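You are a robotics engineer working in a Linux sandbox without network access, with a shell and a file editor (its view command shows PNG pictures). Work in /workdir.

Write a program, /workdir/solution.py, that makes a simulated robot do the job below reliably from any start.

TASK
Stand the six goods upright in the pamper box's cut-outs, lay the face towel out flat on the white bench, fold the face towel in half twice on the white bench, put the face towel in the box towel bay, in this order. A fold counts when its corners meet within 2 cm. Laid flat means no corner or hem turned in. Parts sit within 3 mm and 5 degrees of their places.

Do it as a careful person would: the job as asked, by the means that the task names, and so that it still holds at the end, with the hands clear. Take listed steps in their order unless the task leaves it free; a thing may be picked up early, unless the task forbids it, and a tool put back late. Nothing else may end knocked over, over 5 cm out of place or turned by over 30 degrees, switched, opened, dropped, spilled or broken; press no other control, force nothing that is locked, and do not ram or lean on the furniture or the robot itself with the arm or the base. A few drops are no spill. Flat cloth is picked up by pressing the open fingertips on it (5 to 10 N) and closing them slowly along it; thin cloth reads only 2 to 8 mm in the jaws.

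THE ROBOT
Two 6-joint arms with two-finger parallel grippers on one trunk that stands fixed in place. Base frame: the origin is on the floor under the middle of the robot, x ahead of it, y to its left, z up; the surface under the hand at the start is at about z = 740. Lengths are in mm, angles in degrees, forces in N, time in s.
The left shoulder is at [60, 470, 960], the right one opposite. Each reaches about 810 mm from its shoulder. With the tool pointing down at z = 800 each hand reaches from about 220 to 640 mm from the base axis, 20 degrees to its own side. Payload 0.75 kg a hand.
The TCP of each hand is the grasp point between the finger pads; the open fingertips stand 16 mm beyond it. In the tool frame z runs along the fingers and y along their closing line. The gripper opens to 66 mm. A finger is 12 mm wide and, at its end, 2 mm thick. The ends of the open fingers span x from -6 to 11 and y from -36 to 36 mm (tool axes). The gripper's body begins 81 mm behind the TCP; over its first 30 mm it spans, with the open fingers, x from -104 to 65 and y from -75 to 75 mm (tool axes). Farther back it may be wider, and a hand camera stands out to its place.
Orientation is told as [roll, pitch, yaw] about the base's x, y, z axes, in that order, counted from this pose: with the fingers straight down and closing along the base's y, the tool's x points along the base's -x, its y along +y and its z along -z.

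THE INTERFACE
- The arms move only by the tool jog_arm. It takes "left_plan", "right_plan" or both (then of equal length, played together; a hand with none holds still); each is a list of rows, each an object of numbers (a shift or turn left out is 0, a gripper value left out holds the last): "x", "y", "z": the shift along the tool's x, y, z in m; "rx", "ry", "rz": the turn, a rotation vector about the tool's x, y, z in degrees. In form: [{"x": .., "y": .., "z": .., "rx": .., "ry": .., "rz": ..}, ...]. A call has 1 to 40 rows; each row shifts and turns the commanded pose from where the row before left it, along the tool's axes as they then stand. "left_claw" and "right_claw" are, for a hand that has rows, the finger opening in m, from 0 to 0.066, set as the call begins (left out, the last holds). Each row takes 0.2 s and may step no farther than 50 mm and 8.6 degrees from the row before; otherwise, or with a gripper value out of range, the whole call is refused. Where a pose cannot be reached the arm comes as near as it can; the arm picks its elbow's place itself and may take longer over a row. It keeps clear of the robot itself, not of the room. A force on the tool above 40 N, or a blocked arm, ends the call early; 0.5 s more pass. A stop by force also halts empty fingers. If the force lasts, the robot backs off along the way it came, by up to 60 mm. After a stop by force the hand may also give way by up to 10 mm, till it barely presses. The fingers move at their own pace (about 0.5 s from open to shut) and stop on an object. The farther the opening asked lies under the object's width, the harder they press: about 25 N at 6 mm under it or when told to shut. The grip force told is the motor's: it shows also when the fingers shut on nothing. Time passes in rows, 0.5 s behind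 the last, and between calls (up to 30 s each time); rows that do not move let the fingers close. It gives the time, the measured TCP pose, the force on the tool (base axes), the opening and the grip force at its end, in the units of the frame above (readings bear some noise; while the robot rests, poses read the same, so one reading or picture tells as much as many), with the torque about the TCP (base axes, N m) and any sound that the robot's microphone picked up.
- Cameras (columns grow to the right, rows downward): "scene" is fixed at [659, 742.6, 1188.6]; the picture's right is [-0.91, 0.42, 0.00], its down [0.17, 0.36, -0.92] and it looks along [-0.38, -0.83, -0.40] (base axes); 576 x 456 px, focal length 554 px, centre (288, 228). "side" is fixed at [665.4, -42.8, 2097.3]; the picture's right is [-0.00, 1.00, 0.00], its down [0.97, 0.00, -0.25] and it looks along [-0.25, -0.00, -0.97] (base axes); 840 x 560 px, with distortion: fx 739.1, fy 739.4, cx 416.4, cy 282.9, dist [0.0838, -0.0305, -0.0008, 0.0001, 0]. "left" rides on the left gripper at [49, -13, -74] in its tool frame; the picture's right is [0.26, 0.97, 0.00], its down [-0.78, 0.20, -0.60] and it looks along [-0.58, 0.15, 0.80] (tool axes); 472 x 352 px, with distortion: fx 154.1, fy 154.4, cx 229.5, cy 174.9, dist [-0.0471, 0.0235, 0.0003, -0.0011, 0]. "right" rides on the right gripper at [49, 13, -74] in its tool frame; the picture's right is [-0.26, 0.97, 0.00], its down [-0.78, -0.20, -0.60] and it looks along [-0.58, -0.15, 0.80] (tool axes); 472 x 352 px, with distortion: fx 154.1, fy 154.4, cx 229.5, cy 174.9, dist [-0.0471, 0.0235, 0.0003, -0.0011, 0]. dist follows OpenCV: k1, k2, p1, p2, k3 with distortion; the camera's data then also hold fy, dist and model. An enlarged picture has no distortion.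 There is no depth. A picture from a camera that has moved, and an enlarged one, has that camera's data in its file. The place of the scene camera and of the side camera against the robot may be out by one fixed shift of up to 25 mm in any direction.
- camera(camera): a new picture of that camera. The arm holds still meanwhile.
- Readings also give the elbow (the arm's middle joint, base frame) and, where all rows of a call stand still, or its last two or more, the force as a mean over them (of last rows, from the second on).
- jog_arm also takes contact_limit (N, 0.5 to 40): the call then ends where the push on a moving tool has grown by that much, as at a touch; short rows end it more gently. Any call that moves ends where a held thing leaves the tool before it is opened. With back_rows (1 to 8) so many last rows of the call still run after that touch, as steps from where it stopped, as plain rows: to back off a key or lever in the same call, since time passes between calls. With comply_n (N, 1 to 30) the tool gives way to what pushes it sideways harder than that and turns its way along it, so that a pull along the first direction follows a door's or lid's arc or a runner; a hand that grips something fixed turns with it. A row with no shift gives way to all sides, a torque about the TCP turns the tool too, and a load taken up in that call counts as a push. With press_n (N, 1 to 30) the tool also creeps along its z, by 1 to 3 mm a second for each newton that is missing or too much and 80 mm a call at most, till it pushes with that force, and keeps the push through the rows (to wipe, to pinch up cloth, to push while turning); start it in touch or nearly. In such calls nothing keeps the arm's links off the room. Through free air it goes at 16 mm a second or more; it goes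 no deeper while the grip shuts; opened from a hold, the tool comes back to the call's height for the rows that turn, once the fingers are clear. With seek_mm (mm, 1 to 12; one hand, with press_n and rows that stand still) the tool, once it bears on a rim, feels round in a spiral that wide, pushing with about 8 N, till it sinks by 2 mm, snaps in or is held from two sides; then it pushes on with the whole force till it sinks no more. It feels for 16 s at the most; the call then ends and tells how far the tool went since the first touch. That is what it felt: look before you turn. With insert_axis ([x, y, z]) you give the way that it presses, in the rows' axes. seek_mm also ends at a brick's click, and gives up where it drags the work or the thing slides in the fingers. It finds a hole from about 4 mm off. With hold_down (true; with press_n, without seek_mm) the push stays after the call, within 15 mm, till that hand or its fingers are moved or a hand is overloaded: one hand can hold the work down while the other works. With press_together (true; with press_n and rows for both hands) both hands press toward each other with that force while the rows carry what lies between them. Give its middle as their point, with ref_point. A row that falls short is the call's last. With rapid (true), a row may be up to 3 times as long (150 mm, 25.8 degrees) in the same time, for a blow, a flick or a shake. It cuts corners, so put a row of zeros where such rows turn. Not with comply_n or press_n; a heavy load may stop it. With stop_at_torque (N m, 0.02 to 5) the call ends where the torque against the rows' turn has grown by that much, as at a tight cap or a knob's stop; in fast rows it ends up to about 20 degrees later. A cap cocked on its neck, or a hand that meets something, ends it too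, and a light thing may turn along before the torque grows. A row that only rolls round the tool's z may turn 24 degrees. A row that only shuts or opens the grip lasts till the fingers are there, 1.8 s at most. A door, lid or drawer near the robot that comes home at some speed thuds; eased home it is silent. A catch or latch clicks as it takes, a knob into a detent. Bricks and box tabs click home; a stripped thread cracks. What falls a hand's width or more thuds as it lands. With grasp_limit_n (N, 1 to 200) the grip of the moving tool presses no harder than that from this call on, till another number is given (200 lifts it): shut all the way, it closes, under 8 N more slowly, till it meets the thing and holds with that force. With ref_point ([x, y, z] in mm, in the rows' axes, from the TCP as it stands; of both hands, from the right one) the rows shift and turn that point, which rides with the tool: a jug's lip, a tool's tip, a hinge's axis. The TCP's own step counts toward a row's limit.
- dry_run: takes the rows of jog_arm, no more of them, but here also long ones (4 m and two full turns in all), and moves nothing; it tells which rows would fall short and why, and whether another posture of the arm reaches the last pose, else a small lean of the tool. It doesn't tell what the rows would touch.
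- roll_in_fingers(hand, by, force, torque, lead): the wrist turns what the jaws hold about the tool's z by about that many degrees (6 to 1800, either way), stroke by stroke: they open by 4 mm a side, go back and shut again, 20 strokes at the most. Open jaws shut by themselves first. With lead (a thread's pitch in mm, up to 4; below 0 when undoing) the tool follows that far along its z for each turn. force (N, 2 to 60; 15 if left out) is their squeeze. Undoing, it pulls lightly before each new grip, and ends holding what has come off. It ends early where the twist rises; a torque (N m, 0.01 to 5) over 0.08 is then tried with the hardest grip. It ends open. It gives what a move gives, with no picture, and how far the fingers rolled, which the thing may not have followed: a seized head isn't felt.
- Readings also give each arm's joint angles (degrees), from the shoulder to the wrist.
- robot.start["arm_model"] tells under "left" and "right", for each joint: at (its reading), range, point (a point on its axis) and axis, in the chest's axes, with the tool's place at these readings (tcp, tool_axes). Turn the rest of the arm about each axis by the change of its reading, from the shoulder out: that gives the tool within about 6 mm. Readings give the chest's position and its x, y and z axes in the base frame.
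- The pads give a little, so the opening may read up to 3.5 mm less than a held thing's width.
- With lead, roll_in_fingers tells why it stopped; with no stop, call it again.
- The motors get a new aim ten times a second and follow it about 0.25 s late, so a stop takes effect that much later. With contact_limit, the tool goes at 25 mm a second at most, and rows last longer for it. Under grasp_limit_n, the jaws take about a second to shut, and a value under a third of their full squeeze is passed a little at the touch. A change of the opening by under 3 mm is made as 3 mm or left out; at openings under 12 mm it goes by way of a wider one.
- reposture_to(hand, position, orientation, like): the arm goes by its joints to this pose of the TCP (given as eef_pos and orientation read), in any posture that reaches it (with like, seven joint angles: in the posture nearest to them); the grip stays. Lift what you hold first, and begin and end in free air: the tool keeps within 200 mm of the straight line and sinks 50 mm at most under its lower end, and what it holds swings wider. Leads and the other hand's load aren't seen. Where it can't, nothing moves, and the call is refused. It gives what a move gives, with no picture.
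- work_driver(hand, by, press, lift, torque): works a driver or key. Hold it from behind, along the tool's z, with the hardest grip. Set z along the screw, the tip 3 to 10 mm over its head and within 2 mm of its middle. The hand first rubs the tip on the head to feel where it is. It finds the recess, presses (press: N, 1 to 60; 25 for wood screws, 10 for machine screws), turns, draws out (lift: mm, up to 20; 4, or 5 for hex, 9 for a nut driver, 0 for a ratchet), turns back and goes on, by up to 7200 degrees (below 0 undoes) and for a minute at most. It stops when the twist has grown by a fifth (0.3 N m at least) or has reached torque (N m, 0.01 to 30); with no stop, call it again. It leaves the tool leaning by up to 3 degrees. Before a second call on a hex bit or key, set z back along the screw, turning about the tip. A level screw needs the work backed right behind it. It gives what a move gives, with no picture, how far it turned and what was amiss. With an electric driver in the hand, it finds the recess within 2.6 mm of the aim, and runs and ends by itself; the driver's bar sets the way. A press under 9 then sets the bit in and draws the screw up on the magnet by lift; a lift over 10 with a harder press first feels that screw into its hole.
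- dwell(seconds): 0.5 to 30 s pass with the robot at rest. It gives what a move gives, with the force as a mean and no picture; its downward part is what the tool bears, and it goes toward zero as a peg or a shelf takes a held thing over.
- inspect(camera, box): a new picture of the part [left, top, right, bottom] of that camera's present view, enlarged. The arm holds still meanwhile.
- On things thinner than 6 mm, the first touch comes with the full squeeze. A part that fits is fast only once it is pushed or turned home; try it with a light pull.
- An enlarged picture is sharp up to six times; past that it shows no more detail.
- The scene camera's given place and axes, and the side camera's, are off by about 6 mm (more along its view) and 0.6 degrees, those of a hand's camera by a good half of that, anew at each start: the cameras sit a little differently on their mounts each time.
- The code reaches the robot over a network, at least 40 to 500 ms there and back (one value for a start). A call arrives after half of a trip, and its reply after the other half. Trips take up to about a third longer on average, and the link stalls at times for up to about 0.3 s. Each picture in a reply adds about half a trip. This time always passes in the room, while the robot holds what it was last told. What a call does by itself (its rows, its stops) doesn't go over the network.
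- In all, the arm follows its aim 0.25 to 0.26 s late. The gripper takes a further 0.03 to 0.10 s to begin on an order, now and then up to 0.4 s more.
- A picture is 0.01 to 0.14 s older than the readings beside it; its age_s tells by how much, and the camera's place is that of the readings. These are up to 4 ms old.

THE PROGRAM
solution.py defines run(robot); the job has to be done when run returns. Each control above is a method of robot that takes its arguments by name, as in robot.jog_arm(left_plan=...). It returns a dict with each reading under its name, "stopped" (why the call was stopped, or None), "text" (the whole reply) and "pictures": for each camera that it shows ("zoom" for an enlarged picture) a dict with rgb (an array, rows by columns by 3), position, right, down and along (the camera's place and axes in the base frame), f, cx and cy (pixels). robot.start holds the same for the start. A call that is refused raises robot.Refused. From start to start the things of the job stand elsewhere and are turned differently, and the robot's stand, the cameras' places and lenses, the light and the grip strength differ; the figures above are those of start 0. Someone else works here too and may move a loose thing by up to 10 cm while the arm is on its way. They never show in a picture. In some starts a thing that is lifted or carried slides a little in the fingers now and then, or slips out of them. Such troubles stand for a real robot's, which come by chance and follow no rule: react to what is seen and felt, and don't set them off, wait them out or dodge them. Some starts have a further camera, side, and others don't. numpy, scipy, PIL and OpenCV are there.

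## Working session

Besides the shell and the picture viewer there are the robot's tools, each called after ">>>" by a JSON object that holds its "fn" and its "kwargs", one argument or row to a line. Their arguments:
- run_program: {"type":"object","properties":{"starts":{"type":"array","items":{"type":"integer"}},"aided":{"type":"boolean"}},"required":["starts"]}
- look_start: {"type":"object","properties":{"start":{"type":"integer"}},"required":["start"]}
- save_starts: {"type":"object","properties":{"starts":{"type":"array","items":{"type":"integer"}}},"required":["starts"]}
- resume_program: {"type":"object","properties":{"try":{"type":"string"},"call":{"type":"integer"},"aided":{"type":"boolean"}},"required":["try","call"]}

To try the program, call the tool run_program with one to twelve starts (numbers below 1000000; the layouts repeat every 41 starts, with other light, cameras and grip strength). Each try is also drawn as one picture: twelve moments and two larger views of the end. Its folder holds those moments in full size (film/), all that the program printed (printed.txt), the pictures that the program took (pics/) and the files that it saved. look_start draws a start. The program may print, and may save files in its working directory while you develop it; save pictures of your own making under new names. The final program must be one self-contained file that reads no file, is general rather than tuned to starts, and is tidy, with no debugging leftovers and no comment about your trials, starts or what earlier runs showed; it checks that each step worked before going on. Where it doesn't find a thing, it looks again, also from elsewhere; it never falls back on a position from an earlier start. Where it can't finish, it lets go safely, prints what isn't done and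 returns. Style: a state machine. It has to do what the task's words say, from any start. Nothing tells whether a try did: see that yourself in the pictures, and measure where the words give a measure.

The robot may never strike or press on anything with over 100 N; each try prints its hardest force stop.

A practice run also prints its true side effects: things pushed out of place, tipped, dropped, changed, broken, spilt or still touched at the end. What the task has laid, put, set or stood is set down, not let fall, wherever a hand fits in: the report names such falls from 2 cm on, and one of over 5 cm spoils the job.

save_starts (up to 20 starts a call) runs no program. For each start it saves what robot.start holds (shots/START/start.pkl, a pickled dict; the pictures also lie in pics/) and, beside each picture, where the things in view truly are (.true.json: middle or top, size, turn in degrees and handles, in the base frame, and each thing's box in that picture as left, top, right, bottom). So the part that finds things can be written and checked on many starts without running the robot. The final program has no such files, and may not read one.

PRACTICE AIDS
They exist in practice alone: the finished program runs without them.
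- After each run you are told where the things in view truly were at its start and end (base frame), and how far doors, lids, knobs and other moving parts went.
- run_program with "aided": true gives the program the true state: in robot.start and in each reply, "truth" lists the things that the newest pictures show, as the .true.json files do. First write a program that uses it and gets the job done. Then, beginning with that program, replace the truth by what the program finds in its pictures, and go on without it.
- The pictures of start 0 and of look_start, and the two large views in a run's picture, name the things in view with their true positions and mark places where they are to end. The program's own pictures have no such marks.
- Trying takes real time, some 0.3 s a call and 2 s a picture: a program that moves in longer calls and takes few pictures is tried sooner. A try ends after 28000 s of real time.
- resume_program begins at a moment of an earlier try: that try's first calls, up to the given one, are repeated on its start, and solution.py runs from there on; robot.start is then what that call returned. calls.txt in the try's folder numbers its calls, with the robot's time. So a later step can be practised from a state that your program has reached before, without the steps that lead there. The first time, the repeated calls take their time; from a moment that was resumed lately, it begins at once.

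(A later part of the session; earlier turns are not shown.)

>>> {"fn": "run_program", "kwargs": {
  "starts": [39,40,1,2,3,4,5,6,24,37,35,13],
  "aided": true
}}

```text
start 39: the program ran to its end; ended at 1725 s after 818 calls; force stops 0; side effects: none; picture: runs/086_start39/film.png
truly, at the start (base frame, mm): pamper box middle [554.0, -98.0, 760.0], turned 83.0 degrees; lip balm middle [618.0, -311.0, 773.0], turned -136.0 degrees; guest soap middle [483.0, -365.0, 764.0], turned 110.0 degrees; salts tube middle [361.0, -360.0, 784.0], turned -119.0 degrees; butter tin middle [264.0, -201.0, 761.0], turned 85.0 degrees; bath oil bottle middle [569.0, -252.0, 781.0], turned 165.0 degrees; beeswax candle middle [351.0, -463.0, 764.0], turned -180.0 degrees; face towel middle [384.0, 252.0, 761.0], its own corners [[446.0, 299.0, 758.0], [410.0, 221.0, 742.0], [459.0, 223.0, 745.0], [260.0, 324.0, 743.0]], 23% lying open; white bench top [540.0, 10.0, 740.0], turned -90.0 degrees; box towel bay top [618.0, -105.0, 744.0], turned 83.0 degrees
truly, at the end (base frame, mm): pamper box middle [551.0, -101.0, 760.0], turned 86.0 degrees; lip balm middle [481.0, -162.0, 787.0], turned -115.0 degrees; guest soap middle [486.0, -97.0, 778.0], turned -94.0 degrees; salts tube middle [491.0, -31.0, 798.0], turned -6.0 degrees; butter tin middle [420.0, -152.0, 775.0], turned 71.0 degrees; bath oil bottle middle [425.0, -90.0, 795.0], turned -96.0 degrees; beeswax candle middle [430.0, -30.0, 778.0], turned 85.0 degrees; face towel middle [394.0, 76.0, 752.0], its own corners [[194.0, 147.0, 751.0], [479.0, 153.0, 743.0], [546.0, 3.0, 762.0], [478.0, 174.0, 749.0]], 42% lying open; white bench top [540.0, 10.0, 740.0], turned -90.0 degrees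; box towel bay top [616.0, -106.0, 744.0], turned 86.0 degrees
Stopped because the towel would not lie as it should. Not done: the towel is not folded twice; the towel is not in the bay.

start 40: the program ran to its end; ended at 865 s after 506 calls; force stops 0; side effects: face towel on the floor; picture: runs/086_start40/film.png
truly, at the start (base frame, mm): pamper box middle [614.0, -152.0, 760.0], turned -106.0 degrees; lip balm middle [589.0, -428.0, 773.0], turned 171.0 degrees; guest soap middle [368.0, -472.0, 764.0], turned 68.0 degrees; salts tube middle [693.0, -332.0, 784.0], turned 92.0 degrees; butter tin middle [352.0, -215.0, 761.0], turned 108.0 degrees; bath oil bottle middle [437.0, -372.0, 781.0], turned -107.0 degrees; beeswax candle middle [587.0, -349.0, 764.0], turned 172.0 degrees; face towel middle [464.0, 266.0, 763.0], its own corners [[539.0, 334.0, 771.0], [483.0, 227.0, 743.0], [541.0, 251.0, 743.0], [375.0, 354.0, 743.0]], 24% lying open; white bench top [640.0, 10.0, 740.0], turned -90.0 degrees; box towel bay top [551.0, -134.0, 744.0], turned -106.0 degrees
truly, at the end (base frame, mm): pamper box middle [619.0, -160.0, 760.0], turned -108.0 degrees; lip balm middle [701.0, -117.0, 787.0], turned -147.0 degrees; guest soap middle [682.0, -177.0, 778.0], turned 72.0 degrees; salts tube middle [661.0, -242.0, 798.0], turned 156.0 degrees; butter tin middle [759.0, -141.0, 775.0], turned 23.0 degrees; bath oil bottle middle [740.0, -200.0, 795.0], turned -18.0 degrees; beeswax candle middle [721.0, -257.0, 778.0], turned -168.0 degrees; face towel middle [261.0, -30.0, 23.0], its own corners [[270.0, 160.0, 3.0], [145.0, -66.0, 49.0], [315.0, -10.0, 7.0], [307.0, -92.0, 48.0]], 33% lying open; white bench top [640.0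, 10.0, 740.0], turned -90.0 degrees; box towel bay top [557.0, -140.0, 744.0], turned -108.0 degrees
Stopped because the towel is not to be seen. Not done: the towel is not folded twice; the towel is not in the bay.

start 1: the program ran to its end; ended at 1695 s after 743 calls; force stops 0; side effects: none; picture: runs/086_start1/film.png
truly, at the start (base frame, mm): pamper box middle [496.0, -34.0, 760.0], turned 88.0 degrees; lip balm middle [482.0, -333.0, 773.0], turned -92.0 degrees; guest soap middle [297.0, -451.0, 764.0], turned 34.0 degrees; salts tube middle [363.0, -457.0, 784.0], turned 22.0 degrees; butter tin middle [429.0, -216.0, 761.0], turned -10.0 degrees; bath oil bottle middle [427.0, -366.0, 781.0], turned 134.0 degrees; beeswax candle middle [350.0, -384.0, 764.0], turned -1.0 degrees; face towel middle [343.0, 310.0, 763.0], its own corners [[419.0, 335.0, 749.0], [354.0, 270.0, 742.0], [416.0, 281.0, 743.0], [269.0, 413.0, 743.0]], 22% lying open; white bench top [490.0, 60.0, 740.0], turned -90.0 degrees; box towel bay top [561.0, -36.0, 744.0], turned 88.0 degrees
truly, at the end (base frame, mm): pamper box middle [495.0, -37.0, 760.0], turned 89.0 degrees; lip balm middle [428.0, -103.0, 787.0], turned -62.0 degrees; guest soap middle [430.0, -38.0, 778.0], turned 89.0 degrees; salts tube middle [431.0, 29.0, 798.0], turned -2.0 degrees; butter tin middle [368.0, -96.0, 775.0], turned 5.0 degrees; bath oil bottle middle [368.0, -35.0, 795.0], turned 179.0 degrees; beeswax candle middle [369.0, 26.0, 778.0], turned -31.0 degrees; face towel middle [568.0, 158.0, 758.0], its own corners [[501.0, 270.0, 743.0], [557.0, 66.0, 756.0], [652.0, 106.0, 757.0], [570.0, 214.0, 743.0]], 28% lying open; white bench top [490.0,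 60.0, 740.0], turned -90.0 degrees; box towel bay top [560.0, -38.0, 744.0], turned 89.0 degrees
Stopped because the towel would not lie as it should. Not done: the towel is not folded twice; the towel is not in the bay.

start 2: the program ran to its end; ended at 1464 s after 684 calls; force stops 2, the hardest at 47 N; side effects: none; picture: runs/086_start2/film.png
truly, at the start (base frame, mm): pamper box middle [475.0, -24.0, 760.0], turned 116.0 degrees; lip balm middle [463.0, -349.0, 773.0], turned -134.0 degrees; guest soap middle [290.0, -363.0, 764.0], turned 94.0 degrees; salts tube middle [488.0, -232.0, 784.0], turned 48.0 degrees; butter tin middle [449.0, -434.0, 761.0], turned -147.0 degrees; bath oil bottle middle [627.0, -454.0, 781.0], turned 71.0 degrees; beeswax candle middle [568.0, -301.0, 764.0], turned -146.0 degrees; face towel middle [445.0, 340.0, 761.0], its own corners [[513.0, 342.0, 775.0], [452.0, 292.0, 743.0], [508.0, 276.0, 743.0], [383.0, 466.0, 743.0]], 25% lying open; white bench top [590.0, 60.0, 740.0], turned -90.0 degrees; box towel bay top [533.0, 4.0, 744.0], turned 116.0 degrees
truly, at the end (base frame, mm): pamper box middle [473.0, -31.0, 760.0], turned 118.0 degrees; lip balm middle [446.0, -120.0, 787.0], turned -99.0 degrees; guest soap middle [417.0, -64.0, 778.0], turned -62.0 degrees; salts tube middle [385.0, -4.0, 798.0], turned 68.0 degrees; butter tin middle [390.0, -145.0, 775.0], turned -74.0 degrees; bath oil bottle middle [360.0, -90.0, 795.0], turned -153.0 degrees; beeswax candle middle [333.0, -37.0, 778.0], turned -123.0 degrees; face towel middle [532.0, 0.0, 756.0], its own corners [[567.0, 87.0, 771.0], [566.0, 101.0, 759.0], [560.0, 99.0, 755.0], [567.0, 88.0, 747.0]], 27% lying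 open; white bench top [590.0, 60.0, 740.0], turned -90.0 degrees; box towel bay top [531.0, -1.0, 744.0], turned 118.0 degrees

start 3: the program ran to its end; ended at 1705 s after 772 calls; force stops 1, the hardest at 40 N; side effects: none; picture: runs/086_start3/film.png
truly, at the start (base frame, mm): pamper box middle [390.0, 47.0, 760.0], turned -87.0 degrees; lip balm middle [518.0, -394.0, 773.0], turned 40.0 degrees; guest soap middle [321.0, -171.0, 764.0], turned -149.0 degrees; salts tube middle [595.0, -292.0, 784.0], turned -28.0 degrees; butter tin middle [328.0, -310.0, 761.0], turned 94.0 degrees; bath oil bottle middle [224.0, -201.0, 781.0], turned -115.0 degrees; beeswax candle middle [440.0, -128.0, 764.0], turned -145.0 degrees; face towel middle [428.0, 300.0, 762.0], its own corners [[498.0, 329.0, 776.0], [443.0, 256.0, 743.0], [501.0, 270.0, 743.0], [349.0, 405.0, 743.0]], 23% lying open; white bench top [540.0, 110.0, 740.0], turned -90.0 degrees; box towel bay top [325.0, 43.0, 744.0], turned -87.0 degrees
truly, at the end (base frame, mm): pamper box middle [399.0, 41.0, 760.0], turned -89.0 degrees; lip balm middle [463.0, 107.0, 787.0], turned 34.0 degrees; guest soap middle [464.0, 43.0, 778.0], turned -89.0 degrees; salts tube middle [465.0, -23.0, 798.0], turned 2.0 degrees; butter tin middle [524.0, 103.0, 775.0], turned 55.0 degrees; bath oil bottle middle [525.0, 41.0, 795.0], turned -179.0 degrees; beeswax candle middle [527.0, -19.0, 778.0], turned 151.0 degrees; face towel middle [556.0, 219.0, 755.0], its own corners [[490.0, 235.0, 745.0], [645.0, 382.0, 756.0], [503.0, 222.0, 743.0], [434.0, 161.0, 743.0]], 29% lying open; white bench top [540.0, 110.0, 740.0], turned -90.0 degrees; box towel bay top [334.0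, 40.0, 744.0], turned -89.0 degrees
Stopped because the towel would not lie as it should. Not done: the towel is not folded twice; the towel is not in the bay.

start 4: the program ran to its end; ended at 1691 s after 720 calls; force stops 1, the hardest at 40 N; side effects: none; picture: runs/086_start4/film.png
truly, at the start (base frame, mm): pamper box middle [449.0, -92.0, 760.0], turned -83.0 degrees; lip balm middle [232.0, -186.0, 773.0], turned 138.0 degrees; guest soap middle [407.0, -486.0, 764.0], turned -143.0 degrees; salts tube middle [445.0, -289.0, 784.0], turned 47.0 degrees; butter tin middle [658.0, -370.0, 761.0], turned 170.0 degrees; bath oil bottle middle [322.0, -346.0, 781.0], turned 32.0 degrees; beeswax candle middle [435.0, -405.0, 764.0], turned -100.0 degrees; face towel middle [442.0, 225.0, 764.0], its own corners [[518.0, 259.0, 751.0], [459.0, 185.0, 743.0], [515.0, 202.0, 743.0], [343.0, 317.0, 743.0]], 23% lying open; white bench top [540.0, -40.0, 740.0], turned -90.0 degrees; box towel bay top [385.0, -100.0, 744.0], turned -83.0 degrees
truly, at the end (base frame, mm): pamper box middle [446.0, -98.0, 760.0], turned -85.0 degrees; lip balm middle [505.0, -26.0, 787.0], turned 119.0 degrees; guest soap middle [510.0, -91.0, 778.0], turned -85.0 degrees; salts tube middle [516.0, -157.0, 798.0], turned 60.0 degrees; butter tin middle [567.0, -26.0, 775.0], turned -178.0 degrees; bath oil bottle middle [573.0, -88.0, 795.0], turned 96.0 degrees; beeswax candle middle [577.0, -148.0, 778.0], turned -85.0 degrees; face towel middle [426.0, 64.0, 749.0], its own corners [[568.0, 16.0, 743.0], [573.0, 170.0, 743.0], [282.0, 170.0, 743.0], [277.0, -9.0, 743.0]], 57% lying open; white bench top [540.0, -40.0, 740.0], turned -90.0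 degrees; box towel bay top [381.0, -103.0, 744.0], turned -85.0 degrees
Stopped because the towel would not lie as it should. Not done: the towel is not folded twice; the towel is not in the bay.

start 5: the program ran to its end; ended at 1733 s after 701 calls; force stops 0; side effects: none; picture: runs/086_start5/film.png
truly, at the start (base frame, mm): pamper box middle [464.0, -1.0, 760.0], turned -87.0 degrees; lip balm middle [507.0, -383.0, 773.0], turned 5.0 degrees; guest soap middle [393.0, -423.0, 764.0], turned -166.0 degrees; salts tube middle [324.0, -238.0, 784.0], turned -110.0 degrees; butter tin middle [355.0, -163.0, 761.0], turned -119.0 degrees; bath oil bottle middle [658.0, -205.0, 781.0], turned -142.0 degrees; beeswax candle middle [376.0, -356.0, 764.0], turned -78.0 degrees; face towel middle [394.0, 273.0, 763.0], its own corners [[468.0, 318.0, 752.0], [416.0, 238.0, 743.0], [464.0, 256.0, 743.0], [292.0, 358.0, 743.0]], 22% lying open; white bench top [590.0, 60.0, 740.0], turned -90.0 degrees; box towel bay top [400.0, -4.0, 744.0], turned -87.0 degrees
truly, at the end (base frame, mm): pamper box middle [472.0, -8.0, 760.0], turned -88.0 degrees; lip balm middle [536.0, 60.0, 787.0], turned 45.0 degrees; guest soap middle [537.0, -4.0, 778.0], turned -89.0 degrees; salts tube middle [539.0, -70.0, 798.0], turned -131.0 degrees; butter tin middle [597.0, 58.0, 775.0], turned -72.0 degrees; bath oil bottle middle [599.0, -5.0, 795.0], turned -88.0 degrees; beeswax candle middle [602.0, -64.0, 778.0], turned -88.0 degrees; face towel middle [425.0, 148.0, 757.0], its own corners [[353.0, 142.0, 783.0], [351.0, 141.0, 789.0], [339.0, 194.0, 781.0], [358.0, 132.0, 775.0]], 23% lying open; white bench top [590.0, 60.0, 740.0],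 turned -90.0 degrees; box towel bay top [407.0, -10.0, 744.0], turned -88.0 degrees
Stopped because the towel would not lie as it should. Not done: the towel is not folded twice; the towel is not in the bay.

start 6: the program ran to its end; ended at 1750 s after 647 calls; force stops 1, the hardest at 40 N; side effects: none; picture: runs/086_start6/film.png
truly, at the start (base frame, mm): pamper box middle [441.0, -31.0, 760.0], turned -90.0 degrees; lip balm middle [420.0, -190.0, 773.0], turned 8.0 degrees; guest soap middle [345.0, -367.0, 764.0], turned 57.0 degrees; salts tube middle [406.0, -265.0, 784.0], turned -62.0 degrees; butter tin middle [236.0, -372.0, 761.0], turned 174.0 degrees; bath oil bottle middle [486.0, -248.0, 781.0], turned 152.0 degrees; beeswax candle middle [263.0, -267.0, 764.0], turned 131.0 degrees; face towel middle [361.0, 272.0, 761.0], its own corners [[429.0, 290.0, 766.0], [386.0, 216.0, 743.0], [445.0, 251.0, 743.0], [260.0, 374.0, 743.0]], 26% lying open; white bench top [490.0, 60.0, 740.0], turned -90.0 degrees; box towel bay top [376.0, -31.0, 744.0], turned -90.0 degrees
truly, at the end (base frame, mm): pamper box middle [451.0, -37.0, 760.0], turned -93.0 degrees; lip balm middle [520.0, 25.0, 787.0], turned -2.0 degrees; guest soap middle [516.0, -39.0, 778.0], turned 86.0 degrees; salts tube middle [513.0, -105.0, 798.0], turned -39.0 degrees; butter tin middle [582.0, 17.0, 775.0], turned 104.0 degrees; bath oil bottle middle [578.0, -45.0, 795.0], turned 176.0 degrees; beeswax candle middle [575.0, -105.0, 778.0], turned 27.0 degrees; face towel middle [327.0, 117.0, 754.0], its own corners [[285.0, 94.0, 743.0], [309.0, 291.0, 745.0], [522.0, 94.0, 743.0], [286.0, 72.0, 752.0]], 52% lying open; white bench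 top [490.0, 60.0, 740.0], turned -90.0 degrees; box towel bay top [387.0, -33.0, 744.0], turned -93.0 degrees
Stopped because the towel would not lie as it should. Not done: the towel is not folded twice; the towel is not in the bay.

start 24: the program ran to its end; ended at 1328 s after 655 calls; force stops 0; side effects: none; picture: runs/086_start24/film.png
truly, at the start (base frame, mm): pamper box middle [402.0, 0.0, 760.0], turned -93.0 degrees; lip balm middle [689.0, -335.0, 773.0], turned 136.0 degrees; guest soap middle [333.0, -383.0, 764.0], turned 141.0 degrees; salts tube middle [531.0, -277.0, 784.0], turned -136.0 degrees; butter tin middle [426.0, -271.0, 761.0], turned 11.0 degrees; bath oil bottle middle [247.0, -323.0, 781.0], turned 121.0 degrees; beeswax candle middle [585.0, -216.0, 764.0], turned -175.0 degrees; face towel middle [453.0, 229.0, 763.0], its own corners [[526.0, 258.0, 760.0], [472.0, 184.0, 743.0], [526.0, 206.0, 743.0], [354.0, 321.0, 743.0]], 23% lying open; white bench top [540.0, 60.0, 740.0], turned -90.0 degrees; box towel bay top [337.0, 4.0, 744.0], turned -93.0 degrees
truly, at the end (base frame, mm): pamper box middle [409.0, -7.0, 760.0], turned -96.0 degrees; lip balm middle [480.0, 51.0, 787.0], turned -156.0 degrees; guest soap middle [474.0, -12.0, 778.0], turned -95.0 degrees; salts tube middle [466.0, -78.0, 798.0], turned -121.0 degrees; butter tin middle [542.0, 40.0, 775.0], turned -41.0 degrees; bath oil bottle middle [535.0, -22.0, 795.0], turned 174.0 degrees; beeswax candle middle [529.0, -81.0, 778.0], turned -156.0 degrees; face towel middle [349.0, 20.0, 760.0], its own corners [[262.0, -54.0, 748.0], [289.0, 125.0, 785.0], [265.0, -47.0, 761.0], [262.0, -63.0, 753.0]], 32% lying open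; white bench top [540.0, 60.0, 740.0], turned -90.0 degrees; box towel bay top [344.0, 0.0, 744.0], turned -96.0 degrees

start 37: the program ran to its end; ended at 1827 s after 844 calls; force stops 1, the hardest at 40 N; side effects: none; picture: runs/086_start37/film.png
truly, at the start (base frame, mm): pamper box middle [478.0, -92.0, 760.0], turned -96.0 degrees; lip balm middle [425.0, -460.0, 773.0], turned -126.0 degrees; guest soap middle [523.0, -424.0, 764.0], turned -147.0 degrees; salts tube middle [353.0, -336.0, 784.0], turned 54.0 degrees; butter tin middle [447.0, -314.0, 761.0], turned -143.0 degrees; bath oil bottle middle [666.0, -290.0, 781.0], turned 8.0 degrees; beeswax candle middle [575.0, -342.0, 764.0], turned 62.0 degrees; face towel middle [404.0, 182.0, 763.0], its own corners [[501.0, 232.0, 743.0], [407.0, 138.0, 743.0], [472.0, 152.0, 743.0], [338.0, 293.0, 743.0]], 23% lying open; white bench top [590.0, -40.0, 740.0], turned -90.0 degrees; box towel bay top [413.0, -85.0, 744.0], turned -96.0 degrees
truly, at the end (base frame, mm): pamper box middle [486.0, -99.0, 760.0], turned -99.0 degrees; lip balm middle [559.0, -45.0, 787.0], turned -83.0 degrees; guest soap middle [550.0, -108.0, 778.0], turned -99.0 degrees; salts tube middle [540.0, -173.0, 798.0], turned 61.0 degrees; butter tin middle [620.0, -58.0, 775.0], turned -114.0 degrees; bath oil bottle middle [611.0, -120.0, 795.0], turned 81.0 degrees; beeswax candle middle [603.0, -178.0, 778.0], turned 82.0 degrees; face towel middle [417.0, -82.0, 756.0], its own corners [[336.0, -135.0, 768.0], [345.0, -136.0, 747.0], [340.0, -147.0, 752.0], [335.0, -148.0, 759.0]], 27% lying open; white bench top [590.0, -40.0, 740.0], turned -90.0 degrees; box towel bay top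 [421.0, -90.0, 744.0], turned -99.0 degrees

start 35: the program ran to its end; ended at 1730 s after 790 calls; force stops 0; side effects: none; picture: runs/086_start35/film.png
truly, at the start (base frame, mm): pamper box middle [564.0, -75.0, 760.0], turned 72.0 degrees; lip balm middle [530.0, -328.0, 773.0], turned -149.0 degrees; guest soap middle [311.0, -383.0, 764.0], turned -104.0 degrees; salts tube middle [620.0, -315.0, 784.0], turned 20.0 degrees; butter tin middle [251.0, -259.0, 761.0], turned -65.0 degrees; bath oil bottle middle [301.0, -454.0, 781.0], turned 140.0 degrees; beeswax candle middle [386.0, -380.0, 764.0], turned -92.0 degrees; face towel middle [411.0, 222.0, 761.0], its own corners [[479.0, 240.0, 766.0], [436.0, 166.0, 743.0], [495.0, 201.0, 743.0], [310.0, 324.0, 743.0]], 26% lying open; white bench top [540.0, 10.0, 740.0], turned -90.0 degrees; box towel bay top [626.0, -95.0, 744.0], turned 72.0 degrees
truly, at the end (base frame, mm): pamper box middle [565.0, -82.0, 760.0], turned 73.0 degrees; lip balm middle [483.0, -125.0, 787.0], turned -129.0 degrees; guest soap middle [502.0, -65.0, 778.0], turned 73.0 degrees; salts tube middle [522.0, -1.0, 798.0], turned 48.0 degrees; butter tin middle [426.0, -103.0, 775.0], turned -90.0 degrees; bath oil bottle middle [444.0, -43.0, 795.0], turned -17.0 degrees; beeswax candle middle [463.0, 14.0, 778.0], turned -168.0 degrees; face towel middle [623.0, -99.0, 758.0], its own corners [[672.0, -181.0, 747.0], [680.0, -180.0, 753.0], [682.0, -185.0, 758.0], [665.0, -181.0, 772.0]], 26% lying open; white bench top [540.0, 10.0, 740.0], turned -90.0 degrees; box towel bay top [627.0, -101.0, 744.0], turned 73.0 degrees

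start 13: the program ran to its end; ended at 1714 s after 778 calls; force stops 0; side effects: none; picture: runs/086_start13/film.png
truly, at the start (base frame, mm): pamper box middle [531.0, 68.0, 760.0], turned 85.0 degrees; lip balm middle [506.0, -162.0, 773.0], turned 18.0 degrees; guest soap middle [274.0, -308.0, 764.0], turned -120.0 degrees; salts tube middle [539.0, -88.0, 784.0], turned 143.0 degrees; butter tin middle [316.0, -111.0, 761.0], turned -117.0 degrees; bath oil bottle middle [363.0, -351.0, 781.0], turned 132.0 degrees; beeswax candle middle [416.0, -214.0, 764.0], turned -9.0 degrees; face towel middle [411.0, 322.0, 761.0], its own corners [[479.0, 340.0, 766.0], [436.0, 266.0, 743.0], [495.0, 301.0, 743.0], [310.0, 424.0, 743.0]], 26% lying open; white bench top [540.0, 110.0, 740.0], turned -90.0 degrees; box towel bay top [596.0, 62.0, 744.0], turned 85.0 degrees
truly, at the end (base frame, mm): pamper box middle [511.0, 42.0, 760.0], turned 86.0 degrees; lip balm middle [442.0, -19.0, 787.0], turned 37.0 degrees; guest soap middle [447.0, 45.0, 778.0], turned -94.0 degrees; salts tube middle [451.0, 111.0, 798.0], turned -168.0 degrees; butter tin middle [380.0, -9.0, 775.0], turned -134.0 degrees; bath oil bottle middle [384.0, 52.0, 795.0], turned 176.0 degrees; beeswax candle middle [389.0, 112.0, 778.0], turned -34.0 degrees; face towel middle [524.0, 217.0, 753.0], its own corners [[616.0, 358.0, 753.0], [591.0, 140.0, 754.0], [349.0, 210.0, 748.0], [618.0, 321.0, 765.0]], 38% lying open; white bench top [540.0, 110.0, 740.0], turned -90.0 degrees; box towel bay top [576.0, 38.0, 744.0], turned 86.0 degrees
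Stopped because the towel would not lie as it should. Not done: the towel is not folded twice; the towel is not in the bay.
```

```bash
cd /workdir; python3 sum.py 86 86; python3 lay.py 086 | sort
```

```text
086_start1 1692s c sv ++++++ P@160 i t i t S (0.97) i b i b i b i b F@308  [1.91 11.02] [-9.01 0.93] i h i h i h F@376 {17.7} i q i q ST@423 {13.0} ib U i t S !!487<stopped in row 15 (left hand): the held thing > !!488<stopped in row 1 (left hand): the held thing l> i t i t i t S !!560<stopped in row 9 (left hand): the held thing l> i t S (0.68) i t i t S !!638<stopped in row 26 (left hand): the held thing > i t i t S (0.23) i t S (0.31) i R R fin
086_start13 1710s c sv + sb +++++ P@165 i t i t S (0.43) i t i t i t i t S (0.8) i t S (0.98) i b F@385  [-1.16 9.98] [-4.06 3.94] i h i h i h F@453 {18.0} i q i q ST@500 {19.8} ib U i t i t S (0.45) i t i t S (0.35) i t S (0.45) i t i t i R R fin
086_start2 1460s c sv ++++++ P@161 i t i t S (0.98) i b i b F@259  [-1.86 11.03] [-4.95 4.07] i h i h i h F@325 {15.7} i q i q ST@373 {16.5} ib U i t i t S !!459<a pose is out of reach> i t i t S (0.98) i b F@529  [4.67 15.11] [-5.09 3.89] i h i h i h F@595 {19.1} i q i q ST@642 {14.0} ib R R fin
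086_start24 1323s c sv sb ++ !!94<stopped in row 5 (right hand): the held thing > sv +++++ P@206 i t i t S (0.59) i t i t S (0.56) i t i t S (0.94) i b i b i b F@448 !!459<an edge of the towel is not straight> i b i b F@501  [4.4 14.2] [-2.29 6.91] i h i h i h F@565 {17.3} i q i q ST@613 {BAD} ib R R fin
086_start3 1701s c sv + sb +++++ P@174 i t i t i t S (0.79) i t S (0.99) i b i b F@323  [-2.9 3.1] [-2.07 -1.93] i h i h i h F@387 {22.1} i q i q i q ST@455 {18.4} ib U i t S (0.27) i t S (0.26) i t S (0.27) i t i t i t i t S (0.39) i t S (0.36) i t S (0.33) i R R fin
086_start35 1726s c sv +++++ sb + P@186 i t i t S (1.0) i b i b F@285  [-5.57 13.19] [-7.9 3.26] i h i h i h F@351 {13.0} i q i q ST@398 {17.5} ib U i t i t i t S (0.51) i t i t i t S (0.99) i b i b F@634  [-9.36 11.73] [-8.03 0.76] i h i h i h F@701 {21.1} i q i q ST@748 {18.4} ib R R fin
086_start37 1822s c sv sb ++++++ P@165 i t i t i t S (0.97) i b i b i b F@314  [-7.52 16.23] [-5.82 6.18] i h i h i h F@379 {14.9} i q i q i q ST@447 {17.7} ib U i t S (0.3) i t S (0.31) i t S (0.34) i t S (0.98) i b i b i b F@665  [0.18 12.04] [-0.2 2.99] i h i h i h F@731 {17.7} i q i q i q ST@799 {16.1} ib R R fin
086_start39 1721s c sv ++++++ P@170 i t i t i t S (0.48) i t i t S (0.49) i t i t i t i t S (0.52) i t i t i t S (0.51) i t i t i t i t S (0.52) i t i t i t i t S (0.53) i t i t S !!748<the fingers have no hold of the towel> i t i t i R R fin
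086_start4 1687s c sv sb ++++++ P@165 i t i t i t i t S (0.99) i b F@280  [-0.32 11.04] [-3.81 3.24] i h i h i h F@344 {18.4} i q i q ST@393 {16.6} ib U i t S (0.31) i t i t S (0.48) i t i t S !!552<a pose is out of reach> i t S !!572<a pose is out of reach> i t S !!592<a pose is out of reach> i t S (0.8) i t i t S !!667<the fingers have no hold of the towel> i t S (1.0) i R R fin
086_start40 861s c sv sd sb ++++++ P@181 i t i t S (0.51) i t i t i !!308<the towel is not to be seen> i !!328<the towel is not to be seen> i !!348<the towel is not to be seen> i !!368<the towel is not to be seen> i !!388<the towel is not to be seen> i !!408<the towel is not to be seen> i !!428<the towel is not to be seen> i !!448<the towel is not to be seen> i !!468<the towel is not to be seen> i !!488<the towel is not to be seen> R R fin
086_start5 1728s c sv sb sd sb ++++++ P@188 i t i t i t S (0.97) i b i b i b F@331  [-4.0 10.0] [-7.0 3.0] i h i h i h F@399 {18.7} i q i q i q ST@466 {13.2} ib U i t i t i t i t i t i t i t i t i R R fin
086_start6 1745s c sv sb ++++++ P@165 i t i t S (0.99) i b F@237  [-3.23 9.93] [-5.07 2.89] i h i h i h F@302 {15.8} i q i q ST@351 {13.2} ib U i t i t i t i t i t i t i t i t S (0.22) i t S (0.33) i t S (0.62) i R R fin
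086_start24  -7,  4   0,  4   8,  0  -8, -4 -> BAD 8.5 unfold
V0 086s2    0,  7   5,  2   5,  5 -10, -7 (19.4) ->  -8, -1   5, -2   4,  4  -9, -2 (14.0) 9.0 -90 36 D  -8, -8  -1, -4  -1, -1   1,  5
V0 086s3    2,  1   0, -1  11,  4 -11, -3 (22.4) ->  -4, -7  -1, -4  10,  1  -9,  3 (18.4) 8.6 -90 36 D  -6, -8  -1, -3  -1, -3   2,  6
V0 086s37   0, -1   3,  0   8,  2 -11, -2 (18.9) ->  -9, -7   3, -3   5,  2  -9,  2 (16.1) 8.6 -90 36 D  -9, -6   0, -4  -2, -0   2,  4
V0 086s4   -0,  1   4, -2   7,  5 -10, -3 (18.9) ->  -8, -6   4, -7   4,  4  -8,  3 (16.6) 8.4 -90 36 D  -8, -7  -0, -5  -2, -1   3,  6
V1 086s13  -3,  2   1, -1   8,  4  -9, -3 (18.4) -> -12, -7   0, -9   5,  3  -5,  6 (19.8) 8.7 -90 36 D  -9, -9  -1, -8  -3, -1   4,  9
V1 086s35  -1,  3   3, -4   5,  4  -8,  0 (13.5) -> -11, -4   4, -8   4,  3  -8,  5 (17.5) 9.1 -90 36 D -10, -7   1, -4  -1, -2   0,  5
V1 086s6   -0,  4   4, -2   5,  6  -9, -4 (16.6) ->  -4, -5   3, -4   5,  4  -8,  0 (13.2) 9.2 -90 36 D  -4, -9  -1, -2   0, -2   1,  4
V2 086s1    2,  2   3, -1   5,  7  -8, -5 (18.0) ->  -5, -2   3, -5   4,  6  -7, -1 (13.0) 8.7 -90 36 D  -7, -3  -0, -4  -1, -0   1,  4
V2 086s35  -1,  7   1, -0   9,  3 -10, -2 (19.8) ->  -4, -0   4, -2   7,  1 -11,  1 (18.4) 8.7 -90 36 D  -3, -7   3, -2  -2, -1  -1,  4
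V2 086s5    0,  4   4, -2   7,  4 -11, -2 (18.8) ->  -8, -2   4, -3   4,  3  -8,  0 (13.2) 8.2 -90 36 D  -9, -5  -0, -1  -3, -1   3,  2
V3 086s2   -0,  4   3,  1   6,  4  -9, -5 (17.2) ->  -9, -7   4, -4   4,  3  -8,  1 (16.5) 9.5 -90 36 D  -9,-11   0, -5  -2, -1   1,  6
V3 086s37  -6,  9   1,  3   6,  0  -6, -3 (14.1) -> -13,  3   1, -1   5,  1  -6,  1 (17.7) 8.6 -90 36 D  -7, -6   1, -4  -1,  0   0,  4
```

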